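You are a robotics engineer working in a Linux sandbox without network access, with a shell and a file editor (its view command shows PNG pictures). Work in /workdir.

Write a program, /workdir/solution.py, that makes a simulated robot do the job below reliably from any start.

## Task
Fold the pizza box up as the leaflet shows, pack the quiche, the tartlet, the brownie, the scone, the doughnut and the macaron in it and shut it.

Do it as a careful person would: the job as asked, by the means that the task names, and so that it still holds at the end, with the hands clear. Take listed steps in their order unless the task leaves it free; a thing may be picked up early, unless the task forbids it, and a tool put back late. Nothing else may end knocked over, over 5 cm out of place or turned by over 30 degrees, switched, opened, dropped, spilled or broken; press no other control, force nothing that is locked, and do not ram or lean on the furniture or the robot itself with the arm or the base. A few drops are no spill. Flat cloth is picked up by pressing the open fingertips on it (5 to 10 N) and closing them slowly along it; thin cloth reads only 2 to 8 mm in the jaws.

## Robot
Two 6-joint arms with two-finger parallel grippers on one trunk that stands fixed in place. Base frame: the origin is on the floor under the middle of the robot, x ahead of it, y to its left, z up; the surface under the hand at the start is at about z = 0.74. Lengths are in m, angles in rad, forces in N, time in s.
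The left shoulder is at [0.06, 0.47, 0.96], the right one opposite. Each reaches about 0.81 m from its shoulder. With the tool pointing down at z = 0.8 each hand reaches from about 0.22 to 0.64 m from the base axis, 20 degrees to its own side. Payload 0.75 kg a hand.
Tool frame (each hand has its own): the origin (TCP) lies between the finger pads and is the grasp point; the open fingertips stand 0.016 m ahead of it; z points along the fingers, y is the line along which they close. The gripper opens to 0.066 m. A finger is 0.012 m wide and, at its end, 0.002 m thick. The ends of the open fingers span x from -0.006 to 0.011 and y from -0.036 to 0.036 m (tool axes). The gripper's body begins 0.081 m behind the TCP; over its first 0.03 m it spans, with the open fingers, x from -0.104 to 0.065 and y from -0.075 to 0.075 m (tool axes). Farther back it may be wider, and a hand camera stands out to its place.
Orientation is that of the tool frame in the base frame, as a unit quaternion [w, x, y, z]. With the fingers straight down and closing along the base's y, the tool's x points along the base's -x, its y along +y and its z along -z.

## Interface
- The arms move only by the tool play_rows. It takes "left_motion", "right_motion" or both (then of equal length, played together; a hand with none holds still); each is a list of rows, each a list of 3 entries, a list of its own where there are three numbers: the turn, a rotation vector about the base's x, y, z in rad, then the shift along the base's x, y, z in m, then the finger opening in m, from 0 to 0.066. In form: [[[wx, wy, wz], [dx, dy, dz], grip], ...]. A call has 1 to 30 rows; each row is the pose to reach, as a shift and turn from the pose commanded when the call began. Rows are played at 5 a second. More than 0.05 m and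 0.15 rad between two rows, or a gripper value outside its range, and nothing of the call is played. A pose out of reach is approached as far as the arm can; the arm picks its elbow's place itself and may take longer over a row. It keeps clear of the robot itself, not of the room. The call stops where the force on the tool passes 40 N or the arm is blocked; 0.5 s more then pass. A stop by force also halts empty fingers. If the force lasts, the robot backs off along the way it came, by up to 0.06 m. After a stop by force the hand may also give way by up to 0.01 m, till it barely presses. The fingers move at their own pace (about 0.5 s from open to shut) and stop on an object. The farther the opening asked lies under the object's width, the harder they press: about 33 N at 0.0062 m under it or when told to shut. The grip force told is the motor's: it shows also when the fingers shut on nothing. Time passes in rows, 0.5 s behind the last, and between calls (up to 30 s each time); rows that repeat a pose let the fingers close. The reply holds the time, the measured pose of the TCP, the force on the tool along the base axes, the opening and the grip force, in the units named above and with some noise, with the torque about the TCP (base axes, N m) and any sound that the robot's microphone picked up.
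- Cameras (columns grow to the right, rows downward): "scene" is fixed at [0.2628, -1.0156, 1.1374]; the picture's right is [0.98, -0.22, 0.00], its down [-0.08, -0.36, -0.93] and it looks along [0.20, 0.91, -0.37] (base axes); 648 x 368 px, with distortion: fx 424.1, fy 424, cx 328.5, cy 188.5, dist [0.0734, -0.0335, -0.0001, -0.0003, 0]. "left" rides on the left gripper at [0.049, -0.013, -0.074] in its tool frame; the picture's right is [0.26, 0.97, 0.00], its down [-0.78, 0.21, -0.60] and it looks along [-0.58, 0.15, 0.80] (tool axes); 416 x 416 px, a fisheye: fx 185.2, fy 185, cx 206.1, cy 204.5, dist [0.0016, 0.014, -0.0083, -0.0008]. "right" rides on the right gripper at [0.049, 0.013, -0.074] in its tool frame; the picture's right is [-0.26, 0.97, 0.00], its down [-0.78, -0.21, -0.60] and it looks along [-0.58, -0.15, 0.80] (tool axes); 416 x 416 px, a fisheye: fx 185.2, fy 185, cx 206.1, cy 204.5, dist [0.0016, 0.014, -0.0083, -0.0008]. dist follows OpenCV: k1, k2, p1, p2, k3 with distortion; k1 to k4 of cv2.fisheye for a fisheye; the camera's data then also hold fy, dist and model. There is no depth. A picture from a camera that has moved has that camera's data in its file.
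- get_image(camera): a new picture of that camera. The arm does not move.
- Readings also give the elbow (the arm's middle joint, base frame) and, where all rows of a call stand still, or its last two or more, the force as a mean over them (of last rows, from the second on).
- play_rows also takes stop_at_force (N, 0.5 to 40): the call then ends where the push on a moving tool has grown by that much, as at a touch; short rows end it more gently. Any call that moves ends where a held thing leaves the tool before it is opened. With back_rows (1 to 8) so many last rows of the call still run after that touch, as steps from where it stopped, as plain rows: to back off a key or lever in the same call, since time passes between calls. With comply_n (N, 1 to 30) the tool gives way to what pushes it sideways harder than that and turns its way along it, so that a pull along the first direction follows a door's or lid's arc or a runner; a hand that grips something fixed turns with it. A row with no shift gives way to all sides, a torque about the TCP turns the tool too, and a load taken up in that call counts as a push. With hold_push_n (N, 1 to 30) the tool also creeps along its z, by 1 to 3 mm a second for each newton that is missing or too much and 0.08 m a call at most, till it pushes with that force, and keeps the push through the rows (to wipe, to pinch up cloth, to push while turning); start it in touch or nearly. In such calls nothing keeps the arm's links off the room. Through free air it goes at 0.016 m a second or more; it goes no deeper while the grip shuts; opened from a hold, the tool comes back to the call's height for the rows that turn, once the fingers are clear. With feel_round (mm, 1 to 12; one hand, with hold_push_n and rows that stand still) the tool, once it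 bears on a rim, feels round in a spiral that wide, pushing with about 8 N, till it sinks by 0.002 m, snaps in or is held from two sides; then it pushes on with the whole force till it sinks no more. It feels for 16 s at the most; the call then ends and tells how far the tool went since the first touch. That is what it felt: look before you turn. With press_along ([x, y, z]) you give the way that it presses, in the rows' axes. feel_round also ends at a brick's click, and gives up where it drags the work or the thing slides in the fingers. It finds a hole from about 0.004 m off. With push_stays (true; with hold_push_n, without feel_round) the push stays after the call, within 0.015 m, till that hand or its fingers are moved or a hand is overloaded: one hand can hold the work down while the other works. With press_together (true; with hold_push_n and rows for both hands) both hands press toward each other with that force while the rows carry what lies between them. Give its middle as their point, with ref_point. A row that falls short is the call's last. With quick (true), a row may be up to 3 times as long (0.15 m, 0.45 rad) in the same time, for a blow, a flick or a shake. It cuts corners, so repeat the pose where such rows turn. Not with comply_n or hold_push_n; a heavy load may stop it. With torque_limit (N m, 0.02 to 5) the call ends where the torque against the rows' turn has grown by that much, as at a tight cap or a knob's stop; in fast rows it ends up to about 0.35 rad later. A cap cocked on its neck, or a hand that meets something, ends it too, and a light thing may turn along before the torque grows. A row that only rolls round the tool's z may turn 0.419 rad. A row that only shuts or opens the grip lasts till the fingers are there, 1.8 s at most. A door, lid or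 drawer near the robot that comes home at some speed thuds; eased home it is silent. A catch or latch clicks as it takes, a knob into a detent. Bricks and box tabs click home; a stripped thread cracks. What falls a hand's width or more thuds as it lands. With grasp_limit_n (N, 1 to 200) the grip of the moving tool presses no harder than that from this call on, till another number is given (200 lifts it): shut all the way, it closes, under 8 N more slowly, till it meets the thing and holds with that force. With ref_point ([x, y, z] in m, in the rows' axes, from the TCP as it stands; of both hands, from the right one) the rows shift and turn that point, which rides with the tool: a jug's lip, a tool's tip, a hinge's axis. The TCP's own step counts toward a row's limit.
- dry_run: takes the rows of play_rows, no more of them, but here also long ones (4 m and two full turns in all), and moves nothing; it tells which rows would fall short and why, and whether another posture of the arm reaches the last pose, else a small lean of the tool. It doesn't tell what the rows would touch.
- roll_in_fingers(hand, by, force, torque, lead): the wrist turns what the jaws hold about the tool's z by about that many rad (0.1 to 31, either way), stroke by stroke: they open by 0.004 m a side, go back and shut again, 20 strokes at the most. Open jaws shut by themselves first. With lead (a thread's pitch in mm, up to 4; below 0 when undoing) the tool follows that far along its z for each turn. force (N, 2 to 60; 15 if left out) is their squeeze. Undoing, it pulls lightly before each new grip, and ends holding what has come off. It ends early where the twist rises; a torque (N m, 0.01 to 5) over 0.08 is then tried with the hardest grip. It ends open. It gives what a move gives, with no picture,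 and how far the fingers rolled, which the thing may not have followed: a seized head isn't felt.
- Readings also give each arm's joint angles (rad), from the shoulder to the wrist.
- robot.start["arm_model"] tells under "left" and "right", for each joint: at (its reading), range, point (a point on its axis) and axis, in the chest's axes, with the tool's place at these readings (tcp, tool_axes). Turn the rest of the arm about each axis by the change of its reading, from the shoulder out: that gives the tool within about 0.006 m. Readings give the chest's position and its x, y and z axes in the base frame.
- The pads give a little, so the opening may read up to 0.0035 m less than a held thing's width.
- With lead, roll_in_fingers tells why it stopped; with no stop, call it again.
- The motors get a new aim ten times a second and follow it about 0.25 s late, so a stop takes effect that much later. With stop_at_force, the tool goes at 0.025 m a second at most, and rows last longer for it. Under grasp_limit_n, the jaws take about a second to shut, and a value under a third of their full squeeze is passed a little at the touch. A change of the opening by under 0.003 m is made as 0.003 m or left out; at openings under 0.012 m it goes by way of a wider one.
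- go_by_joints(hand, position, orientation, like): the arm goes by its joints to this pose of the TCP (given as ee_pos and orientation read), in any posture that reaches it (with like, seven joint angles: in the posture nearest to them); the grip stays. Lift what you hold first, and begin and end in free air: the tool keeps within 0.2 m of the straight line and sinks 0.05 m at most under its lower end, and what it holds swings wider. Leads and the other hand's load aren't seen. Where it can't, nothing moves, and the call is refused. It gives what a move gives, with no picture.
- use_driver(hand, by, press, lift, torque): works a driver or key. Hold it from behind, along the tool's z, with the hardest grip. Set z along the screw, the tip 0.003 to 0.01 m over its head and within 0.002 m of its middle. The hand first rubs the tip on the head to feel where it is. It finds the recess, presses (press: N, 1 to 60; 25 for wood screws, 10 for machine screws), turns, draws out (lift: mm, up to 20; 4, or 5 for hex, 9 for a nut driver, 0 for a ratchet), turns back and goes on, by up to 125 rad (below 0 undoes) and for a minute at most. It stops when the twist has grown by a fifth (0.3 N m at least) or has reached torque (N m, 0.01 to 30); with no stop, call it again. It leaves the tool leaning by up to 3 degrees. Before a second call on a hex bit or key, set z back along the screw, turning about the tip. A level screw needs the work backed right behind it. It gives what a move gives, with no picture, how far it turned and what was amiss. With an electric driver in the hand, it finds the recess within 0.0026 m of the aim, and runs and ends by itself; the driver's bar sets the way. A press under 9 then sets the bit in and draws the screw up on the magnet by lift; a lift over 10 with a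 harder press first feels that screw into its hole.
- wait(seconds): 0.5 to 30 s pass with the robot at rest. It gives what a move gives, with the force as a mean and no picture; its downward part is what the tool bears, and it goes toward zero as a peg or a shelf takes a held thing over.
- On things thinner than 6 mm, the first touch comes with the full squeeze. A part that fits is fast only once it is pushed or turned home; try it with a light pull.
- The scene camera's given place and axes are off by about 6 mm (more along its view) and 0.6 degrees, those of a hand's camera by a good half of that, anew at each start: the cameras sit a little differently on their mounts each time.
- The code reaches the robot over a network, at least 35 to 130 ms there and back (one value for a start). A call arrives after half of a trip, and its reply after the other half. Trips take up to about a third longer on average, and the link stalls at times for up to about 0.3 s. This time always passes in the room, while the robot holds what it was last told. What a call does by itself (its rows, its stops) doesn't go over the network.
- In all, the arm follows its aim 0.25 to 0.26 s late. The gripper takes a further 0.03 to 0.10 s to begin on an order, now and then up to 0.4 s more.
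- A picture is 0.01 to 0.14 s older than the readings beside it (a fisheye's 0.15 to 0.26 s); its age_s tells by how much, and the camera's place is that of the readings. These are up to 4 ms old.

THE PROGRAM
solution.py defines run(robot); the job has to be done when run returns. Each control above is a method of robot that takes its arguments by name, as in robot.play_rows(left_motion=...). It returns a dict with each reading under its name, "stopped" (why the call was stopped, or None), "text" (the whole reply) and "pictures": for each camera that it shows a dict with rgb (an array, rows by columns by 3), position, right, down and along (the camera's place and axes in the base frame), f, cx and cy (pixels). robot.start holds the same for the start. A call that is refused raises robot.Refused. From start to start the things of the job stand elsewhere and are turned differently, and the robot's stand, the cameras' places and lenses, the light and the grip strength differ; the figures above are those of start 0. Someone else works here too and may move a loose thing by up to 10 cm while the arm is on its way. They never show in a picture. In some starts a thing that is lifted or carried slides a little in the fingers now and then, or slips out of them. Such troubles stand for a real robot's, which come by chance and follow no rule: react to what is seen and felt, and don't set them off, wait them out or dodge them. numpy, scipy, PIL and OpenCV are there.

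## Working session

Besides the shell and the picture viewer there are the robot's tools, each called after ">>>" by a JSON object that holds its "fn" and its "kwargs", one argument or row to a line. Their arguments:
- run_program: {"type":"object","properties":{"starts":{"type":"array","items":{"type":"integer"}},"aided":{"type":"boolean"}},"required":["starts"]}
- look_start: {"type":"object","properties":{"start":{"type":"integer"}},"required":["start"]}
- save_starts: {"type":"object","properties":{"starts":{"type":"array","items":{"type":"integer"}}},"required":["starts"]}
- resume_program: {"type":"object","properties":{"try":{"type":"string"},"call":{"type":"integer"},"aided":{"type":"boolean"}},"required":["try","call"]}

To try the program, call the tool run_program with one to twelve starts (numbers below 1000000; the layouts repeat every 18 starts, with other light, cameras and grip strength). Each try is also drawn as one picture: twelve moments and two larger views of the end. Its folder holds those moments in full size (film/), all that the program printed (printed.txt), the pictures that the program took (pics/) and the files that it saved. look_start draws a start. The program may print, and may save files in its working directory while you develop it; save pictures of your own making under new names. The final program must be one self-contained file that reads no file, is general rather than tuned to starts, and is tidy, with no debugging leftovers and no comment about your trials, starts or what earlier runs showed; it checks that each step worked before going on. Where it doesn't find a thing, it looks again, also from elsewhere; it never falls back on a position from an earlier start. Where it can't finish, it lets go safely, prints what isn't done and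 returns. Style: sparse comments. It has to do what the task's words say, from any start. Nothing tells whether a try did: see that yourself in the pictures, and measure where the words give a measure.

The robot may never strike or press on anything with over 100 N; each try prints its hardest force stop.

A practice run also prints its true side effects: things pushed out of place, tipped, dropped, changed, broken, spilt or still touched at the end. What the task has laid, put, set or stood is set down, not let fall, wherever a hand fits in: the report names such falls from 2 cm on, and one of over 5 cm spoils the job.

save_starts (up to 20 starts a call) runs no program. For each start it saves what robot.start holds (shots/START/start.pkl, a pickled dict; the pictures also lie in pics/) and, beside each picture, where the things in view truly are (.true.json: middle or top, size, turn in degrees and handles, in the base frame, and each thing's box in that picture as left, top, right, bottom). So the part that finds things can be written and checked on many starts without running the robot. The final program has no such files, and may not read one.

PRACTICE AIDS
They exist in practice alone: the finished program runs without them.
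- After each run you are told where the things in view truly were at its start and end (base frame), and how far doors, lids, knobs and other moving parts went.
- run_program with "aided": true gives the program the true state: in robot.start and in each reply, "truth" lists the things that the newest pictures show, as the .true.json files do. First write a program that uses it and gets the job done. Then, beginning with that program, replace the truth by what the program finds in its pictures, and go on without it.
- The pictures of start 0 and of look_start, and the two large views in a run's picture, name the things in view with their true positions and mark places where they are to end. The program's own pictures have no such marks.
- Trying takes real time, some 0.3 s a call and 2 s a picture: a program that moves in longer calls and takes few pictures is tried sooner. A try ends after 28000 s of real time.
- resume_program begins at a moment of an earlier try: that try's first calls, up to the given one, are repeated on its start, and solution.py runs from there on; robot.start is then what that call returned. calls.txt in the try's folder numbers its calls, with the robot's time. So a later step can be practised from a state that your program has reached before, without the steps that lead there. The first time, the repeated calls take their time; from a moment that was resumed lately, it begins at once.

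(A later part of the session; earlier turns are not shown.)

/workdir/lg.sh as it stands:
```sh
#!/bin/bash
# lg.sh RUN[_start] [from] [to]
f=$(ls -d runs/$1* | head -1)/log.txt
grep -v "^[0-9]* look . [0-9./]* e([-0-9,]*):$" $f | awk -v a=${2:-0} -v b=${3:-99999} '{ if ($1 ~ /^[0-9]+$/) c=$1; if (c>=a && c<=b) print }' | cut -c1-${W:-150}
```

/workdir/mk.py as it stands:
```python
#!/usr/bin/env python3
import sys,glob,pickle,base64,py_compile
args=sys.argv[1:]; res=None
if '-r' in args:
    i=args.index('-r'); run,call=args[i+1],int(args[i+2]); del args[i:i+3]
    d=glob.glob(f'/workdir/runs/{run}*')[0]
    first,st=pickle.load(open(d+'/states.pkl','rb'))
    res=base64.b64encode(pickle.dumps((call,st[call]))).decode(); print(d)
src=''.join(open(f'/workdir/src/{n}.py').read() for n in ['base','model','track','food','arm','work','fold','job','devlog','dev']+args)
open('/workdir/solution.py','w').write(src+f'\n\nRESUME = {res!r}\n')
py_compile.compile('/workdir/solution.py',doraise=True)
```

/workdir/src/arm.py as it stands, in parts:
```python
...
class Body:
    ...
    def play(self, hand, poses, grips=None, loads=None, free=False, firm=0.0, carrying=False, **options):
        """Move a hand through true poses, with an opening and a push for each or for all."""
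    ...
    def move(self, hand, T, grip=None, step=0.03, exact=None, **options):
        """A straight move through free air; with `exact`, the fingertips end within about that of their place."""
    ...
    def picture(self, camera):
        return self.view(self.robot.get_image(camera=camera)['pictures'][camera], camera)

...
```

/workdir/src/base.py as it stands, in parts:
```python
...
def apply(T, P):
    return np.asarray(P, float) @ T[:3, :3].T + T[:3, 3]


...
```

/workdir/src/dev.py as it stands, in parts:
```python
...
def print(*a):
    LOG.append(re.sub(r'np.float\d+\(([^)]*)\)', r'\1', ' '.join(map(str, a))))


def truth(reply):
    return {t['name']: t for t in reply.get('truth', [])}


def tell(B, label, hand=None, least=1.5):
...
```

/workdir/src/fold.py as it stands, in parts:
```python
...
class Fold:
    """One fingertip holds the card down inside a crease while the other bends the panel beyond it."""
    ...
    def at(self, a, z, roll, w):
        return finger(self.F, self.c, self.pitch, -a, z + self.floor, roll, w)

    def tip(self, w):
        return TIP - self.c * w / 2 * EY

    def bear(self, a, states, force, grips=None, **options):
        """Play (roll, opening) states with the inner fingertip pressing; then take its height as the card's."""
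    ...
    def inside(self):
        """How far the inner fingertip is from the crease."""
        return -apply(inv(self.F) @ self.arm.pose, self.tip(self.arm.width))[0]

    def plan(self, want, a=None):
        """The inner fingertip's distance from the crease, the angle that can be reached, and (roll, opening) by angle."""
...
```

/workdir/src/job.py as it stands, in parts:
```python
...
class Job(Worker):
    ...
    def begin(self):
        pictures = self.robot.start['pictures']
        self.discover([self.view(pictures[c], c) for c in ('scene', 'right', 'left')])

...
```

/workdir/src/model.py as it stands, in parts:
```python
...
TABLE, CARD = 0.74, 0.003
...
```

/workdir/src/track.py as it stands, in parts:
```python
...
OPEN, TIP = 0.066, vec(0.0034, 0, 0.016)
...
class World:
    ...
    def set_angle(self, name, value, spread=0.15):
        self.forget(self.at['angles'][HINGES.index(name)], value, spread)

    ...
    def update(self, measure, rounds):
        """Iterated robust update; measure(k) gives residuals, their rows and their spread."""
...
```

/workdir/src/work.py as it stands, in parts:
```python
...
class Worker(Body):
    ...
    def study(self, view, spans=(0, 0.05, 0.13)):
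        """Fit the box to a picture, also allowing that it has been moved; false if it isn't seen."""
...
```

```bash
cd /workdir && for r in 038 039 040 041 042 045; do grep -h "bend\|catch\|nip\|^fold\|shut" runs/$r*/printed.txt | sed 's/box([^)]*)//' | cut -c1-110 | head -24; echo; done | head -90
```

```text
fold wing+ right -1 0.15 0.02 0.76
fold wing+ right -1 -0.45 0.02 0.91
fold wing+ right -1 -0.45 0.02 0.88
fold wing+ right -1 0.15 0.02 0.42
fold wing- right 1 0.0 0.02 0.23
fold wing- right 1 0.0 0.02 0.43
fold wing- right 1 0.0 0.02 0.36
fold wing- right 1 0.0 -0.01 0.2
fold flap right -1 -0.15 0 0.32
fold flap right -1 -0.15 0 0.32
fold flap right -1 -0.15 0 0.32
fold flap right -1 -0.15 0 0.32

fold wing+ right -1 -0.45 0.02 0.91
fold wing+ right -1 -0.45 0.02 0.91
fold wing+ right -1 -0.45 0.02 0.95
fold wing+ right -1 -0.45 -0.01 0.98
fold wing- right 1 0.3 -0.01 0.44
fold wing- right 1 0.3 -0.01 0.44
fold wing- right 1 0.3 -0.01 0.44
fold wing- right 1 0.3 -0.01 0.44
fold flap right -1 0.0 0 0.15
fold flap right -1 0.0 0 0.12
fold flap right -1 0.0 -0.03 0.17
fold flap right -1 0.0 0 0.21

fold wing+ right -1 -0.45 0.02 0.91
fold wing+ right -1 -0.45 0.02 0.92
fold wing+ right -1 -0.45 0.02 0.92
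fold wing+ right -1 -0.45 0.02 0.94
fold wing- right 1 0.3 0.02 0.47
fold wing- right 1 0.15 0.02 0.37
fold wing- right 1 0.0 -0.01 0.66
fold wing- right 1 0.0 -0.01 0.53
fold wing- right 1 0.0 -0.01 0.46
fold flap right -1 0.0 0 0.09
fold flap right -1 0.0 0 0.15
fold flap right -1 0.0 0 0.15
fold flap right -1 0.0 -0.03 0.25

fold wing+ right -1 -0.3 0.02 1.15
298 bend 32 r0.34 (w58) a18: r(-3,1,-1) w50 g0 F(2,0,12)
299 bend 46 r0.52 (w56) a18: r(-2,1,-1) w49 g0 F(5,1,9)
fold wing+ right -1 -0.3 0.02 1.16
308 bend 32 r0.34 (w58) a17: r(-2,-0,-1) w50 g0 F(3,1,11)
309 bend 46 r0.52 (w56) a17: r(-1,-1,-1) w49 g0 F(5,1,8)
fold wing+ right -1 -0.3 0.02 1.16
318 bend 32 r0.34 (w58) a17: r(-2,-0,-1) w49 g0 F(3,0,11)
319 bend 46 r0.52 (w56) a17: r(-1,-0,-2) w49 g0 F(6,2,8)
fold wing+ right -1 -0.3 0.02 1.17
328 bend 32 r0.34 (w58) a16: r(-1,-0,-1) w48 g0 F(4,1,10)
fold wing+ right -1 -0.3 0.02 1.17
337 bend 32 r0.34 (w58) a17: r(-2,-1,-1) w49 g0 F(4,1,10)
fold wing- right 1 0.0 0.02 0.85
348 bend 32 r0.34 (w58) a13: w-=32 r(-5,0,-0) w56 g7 F(-4,-0,21)
349 bend 46 r0.52 (w56) a13: w-=47 r(-5,0,-0) w53 g6 F(-5,-2,17)
fold wing- right 1 0.3 -0.01 0.28
358 bend 50 r0.36 (w56) a23: w-=53 r(1,1,-0) w57 g6 F(0,-0,16)
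359 bend 81 r0.62 (w46) a19: w-=75 r(-3,0,1) w48 g7 F(-4,-0,19)
360 bend 113 r0.68 (w28) a14: w-=58  r(-10,0,4) w37 g20 F(-10,-0,24)
361 bend 115 r0.70 (w28) a15: r(-10,0,4) w37 g20 F(-11,-1,24)
fold wing- right 1 0.3 -0.01 0.28
372 bend 68 r0.30 (w53) a24: w-=68 r(-0,1,-0) w47 g4 F(-0,-1,13)
373 bend 99 r0.33 (w33) a18: w-=77 r(-9,1,-0) w33 g2 F(-8,-0,18)

fold wing+ right -1 0.0 0.02 0.63
470 bend 32 r0.34 (w58) a18: w+=8 r(-3,1,-1) w51 g0 F(-1,2,14)
471 bend 41 r0.46 (w57) a18: r(-2,1,-1) w50 g0 F(2,2,12)
fold wing+ right -1 -0.45 -0.01 0.8
480 bend 38 r0.38 (w58) a18: w+=40 r(-0,1,-0) w54 g6 F(3,1,10)
481 bend 70 r0.78 (w51) a18: w+=22  r(-2,2,-2) w40 g0 F(4,2,14)
fold wing+ right -1 -0.45 -0.01 0.75
492 bend 52 r0.36 (w56) a20: w+=53 r(0,-1,0) w52 g5 F(6,1,7)
494 bend 83 r0.72 (w47) a20: w+=57  r(-0,-2,-1) w38 g3 F(4,1,9)
495 bend 97 r0.87 (w42) a22: w+=65 r(-1,-3,-0) w36 g3 F(3,1,12)
fold wing+ right -1 -0.45 0.02 0.62
506 bend 62 r0.32 (w54) a22: w+=64 r(1,0,-0) w48 g4 F(5,3,6)
507 bend 93 r0.64 (w43) a24: w+=70  r(-1,-2,-2) w36 g2 F(5,2,6)
509 bend 115 r0.84 (w33) a25: w+=74 r(1,-2,2) w35 g8 F(5,0,14)
fold wing+ right -1 -0.45 -0.01 0.41
519 bend 70 r0.29 (w52) a25: w+=72 r(-1,-1,-1) w46 g3 F(4,1,7)
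520 bend 101 r0.55 (w39) a27:  r(1,-2,0) w37 g2 F(5,0,7)
521 bend 115 r0.63 (w31) a26:  r(3,-1,2) w32 g6 F(5,0,14)
```

```bash
cd /workdir && cat > src/e34.py <<'EOF'


def job(robot):
    B = begin(robot, Job)
    B.world.set_angle('wing-', 0.12, 0.01)
    f = Fold(B, 'wing-', 'right', 1, 0, 0.02)
    arm = f.arm
    for press, opening in [(16, None), (16, 0), (16, 1), (21, None), (21, 0), (21, 1), (27, None), (27, 0), (27, 1)]:
        f.floor = 0
        a, end, state = f.plan(3.1)
        w, last = state(f.start)[1], f.start
        B.move('right', f.at(a, 0.03, 0, OPEN), OPEN)
        B.move('right', f.at(a, 0.008, 0, OPEN), exact=0.0015)
        f.bear(a, [(0, OPEN)] * 3, [1, 4, 6])
        f.bear(a, [(0, x) for x in (OPEN, w + 0.002, w)], press, [OPEN, w, w - 0.005], grasp_limit_n=6)
        fl = [f.floor]
        while last < end - 0.01:
            angles = np.linspace(last, min(end, last + 0.55), 7)[1:]
            states, last = [state(t) for t in angles], angles[-1]
            f.bear(a, states, press, [x - 0.008 for _, x in states], grasp_limit_n=9)
            fl.append(apply(arm.pose, f.tip(arm.width))[2] - TABLE - CARD)
        a, roll, w = f.inside(), state(last)[0], arm.width
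        if opening == 0:
            B.play('right', [f.at(a, 0.004, roll, w)] * 2, w)
            B.play('right', [f.at(a, 0.006, roll, x) for x in np.linspace(w, OPEN, 5)], np.linspace(w, OPEN, 5))
        if opening == 1:
            f.bear(a, [(roll, x) for x in np.linspace(w + 0.004, OPEN, 8)], np.linspace(9, 3, 8))
            fl.append(apply(arm.pose, f.tip(arm.width))[2] - TABLE - CARD)
        B.play('right', [f.at(a, z, roll, arm.width) for z in (0.003, 0.008, 0.015, 0.03)], arm.width)
        B.study(B.picture('right'))
        tell(B, f'RESULT {press} {opening} {np.round(np.array(fl) * 1e3, 1)}', 'right', least=0.5)
        t = truth(robot.log[-1][2])
        if t['pizza box']['centre'][2] > 0.745 or abs(t['pizza box back wall']['now']) > 2.5:
            print('stapled')
            break
        B.world.set_angle('wing-', 0.12, 0.01)
        f.update()
EOF
./mk.py e34 -r 063 418
```

```text
/workdir/runs/063_start3
```

>>> {"fn": "resume_program", "kwargs": {
  "try": "063_start3",
  "call": 418,
  "aided": true
}}

```text
start 3: the program ran to its end; ended at 703 s after 33 calls; force stops 0; side effects: tartbox lid is still touched; picture: runs/064_start3/film.png
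truly, at the start (base frame, m): pizza box middle [0.416, -0.166, 0.741], turned 151.0 degrees; quiche middle [0.541, 0.125, 0.759], turned 76.0 degrees; pizza box inside top [0.415, -0.168, 0.743], turned 151.0 degrees; tartlet middle [0.561, 0.205, 0.759], turned 76.0 degrees; brownie middle [0.461, 0.145, 0.76], turned 76.0 degrees; scone middle [0.481, 0.225, 0.763], turned 76.0 degrees; doughnut middle [0.382, 0.165, 0.761], turned 76.0 degrees; macaron middle [0.402, 0.245, 0.761], turned 76.0 degrees; pizza box right side middle [0.309, -0.107, 0.741], turned to 0.0 degrees (shut 90.0, open 0.0); pizza box right front ear middle [0.371, 0.004, 0.741], turned to 0.0 degrees (shut 90.0, open 0.0); pizza box right back ear middle [0.248, -0.218, 0.741], turned to 0.0 degrees (shut 90.0, open 0.0); pizza box front wall middle [0.477, -0.055, 0.741], turned to -0.0 degrees (shut 90.0, open 0.0); pizza box wall top middle [0.49, -0.03, 0.741], turned to -0.0 degrees (shut 90.0, open 0.0); pastry board middle [0.471, 0.185, 0.745], turned 76.0 degrees; pizza box inner wall middle [0.504, -0.006, 0.741], turned to 0.0 degrees (shut 90.0, open 0.0); pizza box back wall middle [0.354, -0.277, 0.741], turned to -0.0 degrees (shut 90.0, open 0.0)
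truly, at the end (base frame, m): pizza box middle [0.399, -0.142, 0.753], turned 177.0 degrees; quiche middle [0.541, 0.125, 0.759], turned 76.0 degrees; pizza box inside top [0.399, -0.143, 0.755], turned 177.0 degrees; tartlet middle [0.561, 0.205, 0.759], turned 76.0 degrees; brownie middle [0.461, 0.145, 0.76], turned 76.0 degrees; scone middle [0.481, 0.225, 0.763], turned 76.0 degrees; doughnut middle [0.382, 0.165, 0.761], turned 76.0 degrees; macaron middle [0.402, 0.245, 0.761], turned 76.0 degrees; pizza box right lid wing middle [0.275, -0.387, 0.767], turned to 0.2 degrees (shut 90.0, open 0.0); pizza box lid middle [0.387, -0.389, 0.768], turned to -4.1 degrees (shut 90.0, open 0.0); pizza box right back ear middle [0.326, -0.234, 0.789], turned to 87.5 degrees (shut 90.0, open 0.0); pizza box back wall middle [0.393, -0.267, 0.766], turned to -2.1 degrees (shut 90.0, open 0.0); pizza box lid flap middle [0.381, -0.506, 0.768], turned to 0.2 degrees (shut 90.0, open 0.0); pizza box left lid wing middle [0.499, -0.398, 0.768], turned to 0.1 degrees (shut 90.0, open 0.0); pizza box left back ear middle [0.463, -0.241, 0.789], turned to 87.7 degrees (shut 90.0, open 0.0); pizza box right side middle [0.302, -0.134, 0.777], turned to 89.2 degrees (shut 90.0, open 0.0)
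truly, parts that move: pizza box right side turns from 90 (shut) to 0 (open) degrees: 0 at the start, 0 to 89.3 on the way, 89.2 at the end; pizza box right front ear turns from 90 (shut) to 0 (open) degrees: 0 at the start, 0 to 89.6 on the way, 89.6 at the end; pizza box right back ear turns from 90 (shut) to 0 (open) degrees: 0 at the start, 0 to 87.6 on the way, 87.5 at the end; pizza box front wall turns from 90 (shut) to 0 (open) degrees: -0 at the start, -0 to 89.5 on the way, 89.5 at the end; pizza box wall top turns from 90 (shut) to 0 (open) degrees: -0 at the start, -0 to 81.8 on the way, 81.8 at the end; pizza box inner wall turns from 90 (shut) to 0 (open) degrees: 0 at the start, 0 to 97.3 on the way, 97.3 at the end; pizza box back wall turns from 90 (shut) to 0 (open) degrees: -0 at the start, -2.1 to -0 on the way, -2.1 at the end; pizza box left side turns from 90 (shut) to 0 (open) degrees: 88.8 at the start, 88.8 to 88.8 on the way, 88.8 at the end
451 calls, cpu 2
  doubts {'side-': (88, 88)}
stapled
```

```bash
cd /workdir && W=190 ./lg.sh 064
```

```text
427 look r 0.71/132 e(6,8,1) [be-~82 !] [w-~6 !]: s-=89 be+=88 be-=88 box(407,-139,742,-2,t0)
427 RESULT 16 None [0.8 1.4 2.2 2.1]: r(-1,0,-1) w43 g0 F(3,1,-2)
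439 look r 0.64/145 e(5,8,1) [be-~82 !] [w-~6 !]:
439 RESULT 16 0 [0.5 1.  2.2 2.2]: r(-1,-0,-3) w66 g0 F(2,0,-1)
  doubts {'side-': (88, 88)}
451 look r 0.20/146 0.47/132 0.23/208 e(-4,27,-2) [be-~82 !] [w-~7 !]: back=-2 lid=-4 box(399,-141,753,-3,t6)
451 RESULT 16 1 [0.4 0.9 2.  2.  0.7]: r(-1,-0,-4) w66 g0 F(2,0,-2)
stapled
```

```bash
cd /workdir; ls; wc -l src/*.py | tail -60; cat mk.py; cat lg.sh
```

```text
__pycache__
an1.py
an10.py
an11.py
an12.py
an2.py
an3.py
an4.py
an5.py
an6.py
an7.py
an8.py
an9.py
core.py
dv.py
ed.py
fit0.pkl
fit0.py
fit1.pkl
fit1.py
geo.py
kin.py
lay.py
lg.sh
lib.py
map1.py
mk.py
pics
runs
shots
solution.py
src
start0
t1.py
t10.py
t11.py
t12.py
t13.py
t14.py
t15.py
t16.py
t17.py
t18.py
t19.py
t2.py
t20.py
t21.py
t22.py
t23.py
t3.py
t4.py
t5.py
t6.py
t7.py
t8.py
t9.py
v
   282 src/arm.py
   129 src/arm_v1.py
   198 src/arm_v2.py
   169 src/base.py
    75 src/dev.py
    54 src/devlog.py
    11 src/e10.py
    22 src/e11.py
     7 src/e12.py
    23 src/e13.py
    20 src/e14.py
    18 src/e15.py
    24 src/e16.py
     6 src/e17.py
    13 src/e18.py
     9 src/e19.py
     6 src/e20.py
     9 src/e21.py
    26 src/e22.py
    16 src/e23.py
    13 src/e24.py
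    13 src/e25.py
    16 src/e26.py
     6 src/e27.py
    16 src/e28.py
    20 src/e29.py
     7 src/e30.py
     6 src/e31.py
    37 src/e32.py
    28 src/e33.py
    37 src/e34.py
    47 src/exp1.py
    45 src/exp2.py
    26 src/exp3.py
    26 src/exp4.py
    33 src/exp5.py
    29 src/exp6.py
    70 src/exp7.py
    73 src/exp8.py
    25 src/exp9.py
   121 src/f1.py
    75 src/f2.py
     7 src/f3.py
    92 src/f4.py
   113 src/f5.py
   160 src/f6.py
   212 src/fold.py
    59 src/food.py
   336 src/job.py
     5 src/main.py
   106 src/model.py
   448 src/track.py
   273 src/track_v1.py
   395 src/track_v2.py
   262 src/work.py
    25 src/x1.py
  4379 total
#!/usr/bin/env python3
import sys,glob,pickle,base64,py_compile
args=sys.argv[1:]; res=None
if '-r' in args:
    i=args.index('-r'); run,call=args[i+1],int(args[i+2]); del args[i:i+3]
    d=glob.glob(f'/workdir/runs/{run}*')[0]
    first,st=pickle.load(open(d+'/states.pkl','rb'))
    res=base64.b64encode(pickle.dumps((call,st[call]))).decode(); print(d)
src=''.join(open(f'/workdir/src/{n}.py').read() for n in ['base','model','track','food','arm','work','fold','job','devlog','dev']+args)
open('/workdir/solution.py','w').write(src+f'\n\nRESUME = {res!r}\n')
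py_compile.compile('/workdir/solution.py',doraise=True)
#!/bin/bash
# lg.sh RUN[_start] [from] [to]
f=$(ls -d runs/$1* | head -1)/log.txt
grep -v "^[0-9]* look . [0-9./]* e([-0-9,]*):$" $f | awk -v a=${2:-0} -v b=${3:-99999} '{ if ($1 ~ /^[0-9]+$/) c=$1; if (c>=a && c<=b) print }' | cut -c1-${W:-150}
```

```bash
cd /workdir; cat src/base.py src/model.py src/arm.py
```

```text
import re
from contextlib import suppress
from functools import partial
from itertools import product

import numpy as np
import cv2
from scipy.spatial.transform import Rotation as Rot

HANDS = ('left', 'right')
SIGN = {'left': -1.0, 'right': 1.0}
SHOULDER = {'left': np.array([0.06, 0.47, 0.96]), 'right': np.array([0.06, -0.47, 0.96])}
UPPER, BEND, FORE, HAND = 0.3059, np.arctan2(0.06, 0.3), 0.3, 0.1997
Q_LOW = np.array([-3.05, -1.81, 0.04, -3.05, -1.83, -3.05])
Q_HIGH = np.array([3.05, 1.22, 3.10, 3.05, 2.19, 3.05])
EX, EY, EZ = np.eye(3)


def vec(*a):
    return np.array(a, float)


def unit(v):
    v = np.asarray(v, float)
    return v / np.linalg.norm(v)


def rotv(w):
    return Rot.from_rotvec(w).as_matrix()


def logr(R):
    return Rot.from_matrix(R).as_rotvec()


def rx(a):
    c, s = np.cos(a), np.sin(a)
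    return np.array([[1, 0, 0], [0, c, -s], [0, s, c]])


def ry(a):
    c, s = np.cos(a), np.sin(a)
    return np.array([[c, 0, s], [0, 1, 0], [-s, 0, c]])


def rz(a):
    c, s = np.cos(a), np.sin(a)
    return np.array([[c, -s, 0], [s, c, 0], [0, 0, 1]])


def frame(R=np.eye(3), p=(0, 0, 0)):
    T = np.eye(4)
    T[:3, :3], T[:3, 3] = R, p
    return T


def inv(T):
    return frame(T[:3, :3].T, -T[:3, :3].T @ T[:3, 3])


def apply(T, P):
    return np.asarray(P, float) @ T[:3, :3].T + T[:3, 3]


def wrap(a):
    return (a + np.pi) % (2 * np.pi) - np.pi


def blend(A, B, t):
    return frame(rotv(t * logr(B[:3, :3] @ A[:3, :3].T)) @ A[:3, :3], A[:3, 3] + t * (B[:3, 3] - A[:3, 3]))


def chain(hand, q):
    """Tool pose, and a point on and the direction of each joint's axis."""
    s = SIGN[hand]
    R0 = rz(s * q[0])
    p0 = SHOULDER[hand]
    p2 = p0 + R0 @ ry(q[1] + BEND) @ EZ * UPPER
    R2 = R0 @ ry(q[1] + q[2] - np.pi / 2)
    p4 = p2 + R2[:, 0] * FORE
    R3 = R2 @ rx(s * q[3])
    R4 = R3 @ ry(q[4])
    T = frame(R4 @ rx(s * q[5]) @ ry(np.pi / 2), p4 + R4[:, 0] * HAND)
    axes = np.array([s * EZ, R0[:, 1], R0[:, 1], s * R2[:, 0], R3[:, 1], s * R4[:, 0]])
    return T, np.array([p0, p0, p2, p4, p4, p4]), axes


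def fk(hand, q):
    return chain(hand, q)[0]


def jacobian(hand, q, point=None):
    T, P, A = chain(hand, q)
    return np.vstack([np.cross(A, (T[:3, 3] if point is None else point) - P).T, A.T])


def stretch(hand, T):
    return np.linalg.norm(T[:3, 3] - HAND * T[:3, 2] - SHOULDER[hand])


def ik(hand, T, near=None):
    s = SIGN[hand]
    w = T[:3, 3] - HAND * T[:3, 2] - SHOULDER[hand]
    d = min(np.linalg.norm(w), UPPER + FORE - 1e-4)
    yaw = np.arctan2(w[1], w[0])
    lean = np.arctan2(np.hypot(w[0], w[1]), w[2])
    q1 = lean - np.arccos((UPPER**2 + d * d - FORE**2) / (2 * UPPER * d)) - BEND
    q2 = np.pi - np.arccos((UPPER**2 + FORE**2 - d * d) / (2 * UPPER * FORE)) + BEND
    M = (rz(yaw) @ ry(q1 + q2 - np.pi / 2)).T @ T[:3, :3] @ ry(-np.pi / 2)
    a, b, c = np.arctan2(M[1, 0], -M[2, 0]), np.arccos(np.clip(M[0, 0], -1, 1)), np.arctan2(M[0, 1], M[0, 2])
    if near is not None and abs(s * a - near[3]) > abs(s * wrap(a + np.pi) - near[3]):
        a, b, c = wrap(a + np.pi), -b, wrap(c + np.pi)
    q = np.array([s * yaw, q1, q2, s * a, b, s * c])
    if near is not None:
        q[5] = near[5] + wrap(q[5] - near[5])
    return q


def rays(cam, uv):
    """Unit rays of pixels, in the camera's axes."""
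    x = (np.asarray(uv, float).reshape(-1, 2) - [cam['cx'], cam['cy']]) / [cam['f'], cam['fy']]
    k = cam['dist']
    if cam['model'] == 'fisheye':
        td = np.linalg.norm(x, axis=1)
        t = td.copy()
        for _ in range(8):
            t = td / (1 + k[0] * t**2 + k[1] * t**4 + k[2] * t**6 + k[3] * t**8)
        return np.c_[x * (np.sin(t) / np.maximum(td, 1e-9))[:, None], np.cos(t)]
    p = cv2.undistortPoints(x[:, None], np.eye(3), np.array(k, float))[:, 0]
    d = np.c_[p, np.ones(len(p))]
    return d / np.linalg.norm(d, axis=1)[:, None]


def pixels(cam, q):
    """Pixels of points given in the camera's axes."""
    k = cam['dist']
    if cam['model'] == 'fisheye':
        r = np.hypot(q[:, 0], q[:, 1])
        t = np.minimum(np.arctan2(r, q[:, 2]), 1.45)
        td = t * (1 + k[0] * t**2 + k[1] * t**4 + k[2] * t**6 + k[3] * t**8)
        x = q[:, :2] * (td / np.maximum(r, 1e-12))[:, None]
    else:
        x = q[:, :2] / np.maximum(q[:, 2:], 1e-3)
        r2 = np.minimum((x**2).sum(1), 1.5)
        a, b = x[:, 0], x[:, 1]
        s = 1 + k[0] * r2 + k[1] * r2**2 + k[4] * r2**3
        x = np.c_[a * s + 2 * k[2] * a * b + k[3] * (r2 + 2 * a * a), b * s + k[2] * (r2 + 2 * b * b) + 2 * k[3] * a * b]
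    return x * [cam['f'], cam['fy']] + [cam['cx'], cam['cy']]


def camera_frame(cam):
    M = np.array([cam['right'], cam['down'], cam['along']], float).T
    return frame(Rot.from_matrix(M).as_matrix(), cam['position'])


def tool_frame(reply, hand):
    w, x, y, z = reply[hand + '_orientation']
    return frame(Rot.from_quat([x, y, z, w]).as_matrix(), reply[hand + '_ee_pos'])


def joints(reply, hand):
    return np.delete(np.array(reply[hand + '_joint angles'], float), 2)


def aim(along, camera_side):
    """Tool axes from the way the fingers point and the side that the camera is on."""
    z = unit(along)
    x = unit(camera_side - z * np.dot(camera_side, z))
    return np.array([x, np.cross(z, x), z]).T


# The box's own frame: x toward its left side, y toward its front, z up from the middle of the card.
TABLE, CARD = 0.74, 0.003


def make_panels():
    def mirrored(points):
        return points + [(-x, y) for x, y in points[::-1]]

    panels = {'base': (None, (0, 0), (1, 0), mirrored([(.0965, -.1015), (.0965, .1015)]))}
    for name, parent, at, way, half in [
            ('front', 'base', .1015, 1, [(.098, .1015), (.098, .1515)]),
            ('top', 'front', .1515, 1, [(.094, .1515), (.094, .1585)]),
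            ('inner', 'top', .1585, 1, [(.0935, .1585), (.091, .2058)]),
            ('back', 'base', -.1015, -1, [(.097, -.1515), (.097, -.1015)]),
            ('lid', 'back', -.1515, -1, [(.092, -.345), (.092, -.1515)]),
            ('flap', 'lid', -.345, -1, [(.075, -.3866), (.0874, -.345)])]:
        panels[name] = (parent, (0, at), (0, way), mirrored(half))
    for s, tag in ((1, '+'), (-1, '-')):
        for name, parent, at, way, shape in [
                ('side', 'base', (.0965, 0), (1, 0), [(.0965, -.098), (.1461, -.098), (.1461, .098), (.0965, .098)]),
                ('front ear', 'side' + tag, (.12, .098), (0, 1),
                 [(.0998, .098), (.1461, .098), (.1461, .1325), (.1349, .1575), (.0998, .1575)]),
                ('back ear', 'side' + tag, (.12, -.098), (0, -1),
                 [(.0995, -.1551), (.1344, -.1551), (.1443, -.1351), (.1443, -.098), (.0995, -.098)]),
                ('wing', 'lid', (.092, -.25), (1, 0),
                 [(.092, -.3384), (.1338, -.3217), (.1338, -.2024), (.1162, -.172), (.1, -.1587), (.092, -.155)])]:
            panels[name + tag] = (parent, (s * at[0], at[1]), (s * way[0], way[1]), [(s * x, y) for x, y in shape[::s]])
    return panels


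PANELS = make_panels()
NAMES = list(PANELS)
HINGES = NAMES[1:]
WALL = ('front', 'top', 'inner')
CUT, HOLE, FOLD = range(3)


def lineage(name):
    return [] if name == 'base' else lineage(PANELS[name][0]) + [name]


def make_marks():
    """Points along every edge and crease: panel, kind, hinge, place, outward direction."""
    marks = []

    def add(name, kind, hinge, a, b):
        a, b = vec(*a, 0), vec(*b, 0)
        n = max(1, int(np.linalg.norm(b - a) / 0.005))
        for t in (np.arange(n) + 0.5) / n:
            marks.append((NAMES.index(name), kind, hinge, a + t * (b - a), np.cross(unit(b - a), EZ)))

    for name, (_, _, _, shape) in PANELS.items():
        near = [n for n in HINGES if n == name or PANELS[n][0] == name]
        for a, b in zip(shape, shape[1:] + shape[:1]):
            on = [n for n in near if all(abs(np.dot(np.subtract(p, PANELS[n][1]), PANELS[n][2])) < 1e-4 for p in (a, b))]
            if on:
                add(name, FOLD, NAMES.index(on[0]), a, b)
            elif name == 'inner' and a[1] == b[1]:
                for x0, x1, y in ((.091, .073, .2058), (.068, .038, .2087), (.033, -.033, .2058),
                                  (-.038, -.068, .2087), (-.073, -.091, .2058)):
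                    add(name, CUT, 0, (x0, y), (x1, y))
            else:
                add(name, CUT, 0, a, b)
    for x0, x1 in ((.035, .0715), (-.0715, -.035)):
        slot = [(x0, .092), (x0, .0973), (x1, .0973), (x1, .092)]
        for a, b in zip(slot, slot[1:] + slot[:1]):
            add('base', HOLE, 0, a, b)
    return [np.array(column) for column in zip(*marks)]


MARK_PANEL, MARK_KIND, MARK_HINGE, MARK_AT, MARK_OUT = make_marks()
MOVED_BY = np.array([[h in lineage(n) for h in HINGES] for n in NAMES])


def panel_frames(box, angles):
    """For each panel, the transform from its place in the flat blank to its place in the room."""
    frames = {'base': box}
    for name in HINGES:
        parent, at, way, _ = PANELS[name]
        R = rotv(np.cross(vec(*way, 0), EZ) * angles[name])
        frames[name] = frames[parent] @ frame(R, vec(*at, 0) - R @ vec(*at, 0))
    return frames


def first_hit(frames, eye, directions, skip=None):
    """Distance along each ray to the nearest panel."""
    best = np.full(len(directions), np.inf)
    for k, name in enumerate(NAMES):
        R = frames[name][:3, :3]
        o, d = (eye - frames[name][:3, 3]) @ R, directions @ R
        t = -o[2] / np.where(np.abs(d[:, 2]) < 1e-9, 1e-9, d[:, 2])
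        inside = (t > 0) & (beyond(o[:2] + d[:, :2] * t[:, None], PANELS[name][3]) < 0)
        if skip is not None:
            inside &= skip != k
        best[inside] = np.minimum(best, t)[inside]
    return best


def beyond(points, shape):
    """How far points lie outside a convex outline."""
    shape = np.array(shape)
    out = (np.roll(shape, -1, 0) - shape) @ [[0, -1], [1, 0]]
    out = out / np.linalg.norm(out, axis=1)[:, None]
    return (points[:, :2] @ out.T - (shape * out).sum(1)).max(1)


STIFFNESS = vec(108, 312, 212, 67, 138, 31)
FRICTION = vec(4.5, 11.7, 6.5, 2.8, 3, 4) * 1e-3
SCATTER = vec(1.3, 1.3, 2.2, 3, 3.5, 3.5) * 1e-3
SLACK = vec(1.2, 1.2, 2, 3, 3, 3) * 1e-3
DECK = (0.175, 0.84)
OTHER = dict(zip(HANDS, HANDS[::-1]))


class Trouble(Exception):
    """A step went wrong and may be tried again."""


def sag(hand, q):
    T, on, axes = chain(hand, q)
    return (np.cross(T[:3, 3] - 0.1 * T[:3, 2] - on, EZ) * axes).sum(1) * vec(0, .044, .04, .09, .06, 0)


def held(R, point, local=TIP):
    """The tool pose with these axes that has the tool's point `local` at `point`."""
    return frame(R, point - R @ local)


def raised(T, height):
    return frame(T[:3, :3], T[:3, 3] + height * EZ)


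def line(A, B, step=0.03, turn=0.1):
    n = int(max(np.linalg.norm(B[:3, 3] - A[:3, 3]) / step, np.linalg.norm(logr(B[:3, :3] @ A[:3, :3].T)) / turn)) + 1
    return [blend(A, B, k / n) for k in range(1, n + 1)]


def through(poses, step=0.03, turn=0.1):
    return [T for A, B in zip(poses, poses[1:]) for T in line(A, B, step, turn)]


def backed(T, distance):
    return T @ frame(p=(0, 0, -distance))


def wrench(T, force, at=TIP):
    return np.r_[force, np.cross(T[:3, :3] @ at, force)]


def strain(hand, poses):
    """How awkward the worst stretch of this path is; over 1 it can't be played."""
    worst, q = 0, None
    for T in poses[:1] + through(poses, 0.06, 0.25):
        last, q = q, ik(hand, T, q)
        worst = max(worst, (stretch(hand, T) - 0.53) / 0.06, (0.4 - np.minimum(q - Q_LOW, Q_HIGH - q).min()) / 0.3,
                    (0.45 - q[4]) / 0.4, 0 if last is None else (np.abs(q - last).max() - 0.3) / 0.5)
    return worst


FINGER = np.array([(.003, .003, .008, .006), (.002, .006, -.007, .010), (0, .009, -.025, .015), (0, .012, -.048, .022)])
PALM = np.array([(.05, 0, -.08, .025), (-.045, 0, -.125, .025), (-.083, 0, -.115, .03), (0, 0, -.13, .036), (0, 0, -.17, .04),
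                 (0, 0, -.21, .04), (.005, .02, -.095, .026), (.005, -.02, -.095, .026)])


def balls(hand, T, width):
    """Spheres that stand for the hand and forearm, from the fingertips back."""
    fingers = [(x, s * (width / 2 + y), z, r) for x, y, z, r in FINGER for s in (-1, 1)]
    tool = np.vstack([fingers, [(.005, s * max(.04, width / 2 + .021), -.092, .022) for s in (-1, 1)], PALM])
    on = chain(hand, ik(hand, T))[1]
    return np.vstack([np.c_[apply(T, tool[:, :3]), tool[:, 3]], np.c_[np.linspace(on[3], on[2], 6)[1:], np.full(5, .04)]])


def gap(a, b):
    return (np.linalg.norm(a[:, None, :3] - b[:, :3], axis=2) - a[:, None, 3] - b[:, 3]).min()


def slab_gap(spheres, T, shape):
    """The least distance from spheres to a flat convex outline in the frame T."""
    p = apply(inv(T), spheres[:, :3])
    return (np.hypot(beyond(p, shape).clip(0), p[:, 2]) - spheres[:, 3]).min()


def whole_arm(hand, T, width):
    on = chain(hand, ik(hand, T))[1]
    return np.vstack([balls(hand, T, width), np.c_[np.linspace(on[2], on[0] - 0.1 * EZ, 9), np.full(9, .05)]])


class Arm:
    """Turns true tool poses into commands, allowing for sag, friction, play and the force to be put on."""

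    def __init__(self, hand, world, reply):
        self.hand, self.world = hand, world
        self.way, self.grip, self.extra = np.zeros(6), OPEN, np.zeros(6)
        self.lag = np.c_[np.zeros(6), FRICTION]
        self.doubt = np.array([np.diag([0.004**2, (0.25 * f)**2]) for f in FRICTION])
        self.take(reply)
        self.relax()
        self.resync()

    def take(self, reply):
        self.read = tool_frame(reply, self.hand)
        self.q = joints(reply, self.hand)
        if stretch(self.hand, self.read) < 0.59 and abs(self.q[4]) > 0.3:
            self.q = ik(self.hand, self.read, self.q)
        self.width = reply[self.hand + '_grip_width']
        self.squeeze = reply[self.hand + '_finger_force']
        self.force = np.array(reply.get(self.hand + '_mean force', reply[self.hand + '_wrist_force']))

    def relax(self):
        self.command = fk(self.hand, self.q + 0.9 * sag(self.hand, self.q))

    def resync(self):
        self.goal, self.wanted, self.load, self.extra = self.pose, self.q.copy(), np.zeros(6), np.zeros(6)
        self.doubt[:, 0, 0] += 0.006**2

    @property
    def pose(self):
        return self.world.tool(self.hand, self.q, self.way, self.read)

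    def plan(self, poses, loads):
        """For each pose: the command, and what the joints should then read."""
        rows, way = [], self.way
        wanted = self.wanted if self.load.any() or self.extra.any() else self.q
        active = np.full(6, self.extra.any())
        for T, load in zip(poses, loads):
            q = ik(self.hand, T, wanted)
            step = q - self.world.error(self.hand, q, way) - wanted
            moves = (step * way > 0) & (active | (np.abs(step) > SLACK / 2)) | (np.abs(step) > SLACK * np.where(active, 0.5, 1.5))
            way, active = np.where(moves, np.sign(step), way), active | moves
            wanted = np.where(moves, q - self.world.error(self.hand, q, way), wanted)
            push = jacobian(self.hand, q).T @ load / STIFFNESS
            aimed = wanted + sag(self.hand, wanted) + self.lag[:, 0] + self.lag[:, 1] * np.where(active, way, np.clip(2 * push / FRICTION, -0.7, 0.7)) + push + self.extra
            rows.append((fk(self.hand, aimed), way, wanted, T, load))
        return rows

    def learn(self, before):
        """After a move through free air: how far each joint rests behind its command."""
        behind = ik(self.hand, self.command, self.q) - self.q - sag(self.hand, self.q)
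        self.doubt[:, 0, 0] += min(0.005 * np.linalg.norm(self.q - before), 0.004)**2
        for j in np.flatnonzero(np.abs(self.q - before) > 0.004):
            h = vec(1, self.way[j])
            spread = h @ self.doubt[j] @ h + SCATTER[j]**2
            gain = self.doubt[j] @ h / spread
            self.lag[j] += gain * np.clip(behind[j] - h @ self.lag[j], -3 * spread**0.5, 3 * spread**0.5)
            self.doubt[j] -= np.outer(gain, h @ self.doubt[j])


class Body:
    def __init__(self, robot):
        self.robot, self.world = robot, World()
        self.arm = {h: Arm(h, self.world, robot.start) for h in HANDS}
        self.sounds, self.fixtures = [], []

    def take(self, reply):
        for arm in self.arm.values():
            arm.take(reply)
        self.sounds += [str(v) for k, v in reply.items() if 'sound' in k or 'hear' in k]

    def play(self, hand, poses, grips=None, loads=None, free=False, firm=0.0, carrying=False, **options):
        """Move a hand through true poses, with an opening and a push for each or for all."""
        arm, other, n = self.arm[hand], self.arm[OTHER[hand]], len(poses)
        grips = np.broadcast_to(arm.grip if grips is None else grips, n).clip(0, OPEN)
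        arm.extra = np.clip(arm.extra + firm * (arm.wanted - arm.q), -0.08, 0.08) if firm else np.zeros(6)
        todo = list(zip(arm.plan(poses, np.broadcast_to(0.0 if loads is None else loads, (n, 6))), grips))
        while todo:
            rows, kept, before = [], other.command, arm.q
            for row, grip in todo:
                rows += [((C, *row[1:]), grip) for C in line(rows[-1][0][0] if rows else arm.command, row[0], 0.048, 0.145)]
            part, todo = rows[:30], rows[30:]
            (_, arm.way, arm.wanted, arm.goal, arm.load), arm.grip = part[-1]
            stop = self.send(hand, [(row[0], grip) for row, grip in part], **options)
            gave = re.search(r'row (\d+).*left the tool', stop)
            if gave and not carrying:
                todo = rows[min(int(gave[1]), len(part)) - 1:]
                if other.load.any() or other.extra.any():
                    self.send(other.hand, [(C, other.grip) for C in line(other.command, kept, 0.048, 0.145)])
            elif stop:
                for arm in self.arm.values():
                    arm.resync()
                raise Trouble(stop)
        if free:
            arm.learn(before)

    def send(self, hand, rows, **options):
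        """Play commanded poses and openings; tells why they were cut short. A stop relaxes both arms."""
        A = self.arm[hand].command
        motion = [[logr(C[:3, :3] @ A[:3, :3].T).tolist(), (C[:3, 3] - A[:3, 3]).tolist(), float(grip)] for C, grip in rows]
        reply = self.robot.play_rows(**{hand + '_motion': motion}, **options)
        self.take(reply)
        self.arm[hand].command = rows[-1][0]
        if reply['stopped']:
            print('  stop', hand, reply['stopped'][8:60])  #dev
            for arm in self.arm.values():
                arm.relax()
        return reply['stopped'] or ''.join(str(v) for k, v in reply.items() if 'out of reach' in k)

    def move(self, hand, T, grip=None, step=0.03, exact=None, **options):
        """A straight move through free air; with `exact`, the fingertips end within about that of their place."""
        arm = self.arm[hand]
        poses = line(arm.goal, T, step)
        if exact and len(poses) > 1:
            poses.insert(-1, blend(poses[-2], T, 0.75))
        self.play(hand, poses, grip, free=True, **options)
        for _ in range(2 if exact else 0):
            if self.miss(hand) > exact:
                self.play(hand, [T], free=True)

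    def miss(self, hand):
        arm = self.arm[hand]
        tips = [TIP + s * arm.width / 2 * EY for s in (-1, 1)]
        return np.linalg.norm(apply(arm.pose, tips) - apply(arm.goal, tips), axis=1).max()

    def room(self, hand, poses, width=OPEN, skip=(), tips=0, frames=None):
        """The least gap to anything, leaving out the panels `skip` and the first `tips` spheres of each finger."""
        spheres = np.vstack([balls(hand, T, w)[2 * tips:] for T, w in zip(poses, np.broadcast_to(width, len(poses)))])
        other, frames = self.arm[OTHER[hand]], frames or self.world.frames()
        x, z, r = spheres[:, 0], spheres[:, 2], spheres[:, 3]
        gaps = [slab_gap(spheres, frames[n], PANELS[n][3]) for n in NAMES if n not in skip]
        gaps += [(z - r).min() - TABLE, (np.hypot((x - DECK[0]).clip(0), (z - DECK[1]).clip(0)) - r).min()]
        gaps += [gap(spheres, balls(other.hand, other.pose, other.width)) - 0.01]
        return min(gaps + [slab_gap(spheres, T, shape) for T, shape in self.fixtures])

    def cost(self, hand, poses, width=OPEN, margin=0.012, tips=3, **options):
        awkward = strain(hand, poses)
        if awkward > 3:
            return 10 + awkward
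        return awkward + 3 * max(0, awkward - 0.9) + max(0, margin - self.room(hand, poses, width, tips=tips, **options)) * 100

    def travel(self, hand, T, grip=None, **options):
        """To T by the safest of a few ways: out of the present place, across by the joints, and in."""
        arm = self.arm[hand]
        width = max(arm.width, grip or 0)

        def ways(X):
            return [[X]] + [[X, raised(X, h)] for h in (0.03, 0.07, 0.12, 0.2)] + \
                   [[X, backed(X, d), raised(backed(X, d), h)] for d in (0.04, 0.09) for h in (0, 0.06, 0.14)]

        def rated(X, w):
            least = min(0.015, self.room(hand, [X], w, tips=1) - 0.002)
            return [(max(0, strain(hand, P) - max(0.9, strain(hand, [X]))) * 10 + len(through(P)) * 0.01 +
                     max(0, least - self.room(hand, [X] + through(P, 0.015), w, tips=1)) * 300, P) for P in ways(X)]

        def across(A, B):
            return [fk(hand, q) for q in np.linspace(ik(hand, A, arm.q), ik(hand, B), 14)]

        pairs = sorted(((a + b, out, back) for a, out in rated(arm.goal, arm.width) for b, back in rated(T, width)), key=lambda k: k[0])
        best = (np.inf,)
        for base, out, back in pairs:
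            if base < best[0]:
                total = base + max(0, 0.03 - self.room(hand, across(out[-1], back[-1]), width)) * 60
                best = min(best, (total, out, back), key=lambda k: k[0])
        _, out, back = best
        if best[0] > 1.2: print('travel cost', hand, round(best[0], 2), len(out), len(back))  #dev
        if len(out) > 1:
            self.play(hand, through(out), free=True)
        try:
            self.jump(hand, back[-1])
        except self.robot.Refused:
            print('refused')  #dev
            self.play(hand, across(out[-1], back[-1]), free=True)
        if len(back) > 2:
            self.move(hand, back[1], grip)
        self.move(hand, T, grip, **options)

    def jump(self, hand, T):
        """Go by the joints, which also makes the commanded pose known again."""
        arm = self.arm[hand]
        q = ik(hand, T) - self.world.error(hand, ik(hand, T), 0)
        q = q + sag(hand, q)
        C, before = fk(hand, q), arm.q
        x, y, z, w = Rot.from_matrix(C[:3, :3]).as_quat()
        self.take(self.robot.go_by_joints(hand=hand, position=C[:3, 3].tolist(), orientation=[w, x, y, z],
                                          like=np.insert(q, 2, 0).tolist()))
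        arm.way = np.where(np.abs(arm.q - before) > 0.01, np.sign(arm.q - before), arm.way)
        arm.command, arm.goal, arm.wanted, arm.load, arm.extra = C, arm.pose, arm.q, np.zeros(6), np.zeros(6)
        arm.learn(before)

    def picture(self, camera):
        return self.view(self.robot.get_image(camera=camera)['pictures'][camera], camera)

    def view(self, cam, camera):
        spheres = np.vstack([whole_arm(h, a.pose, a.width) for h, a in self.arm.items() if h != camera])
        if camera == 'scene':
            return View(cam, camera).mask(camera_frame(cam), spheres)
        arm, mount = self.arm[camera], self.world.mount(camera)
        return View(cam, camera, arm.q, arm.way, arm.read).mask(arm.pose @ mount, spheres, mount, arm.width)
```

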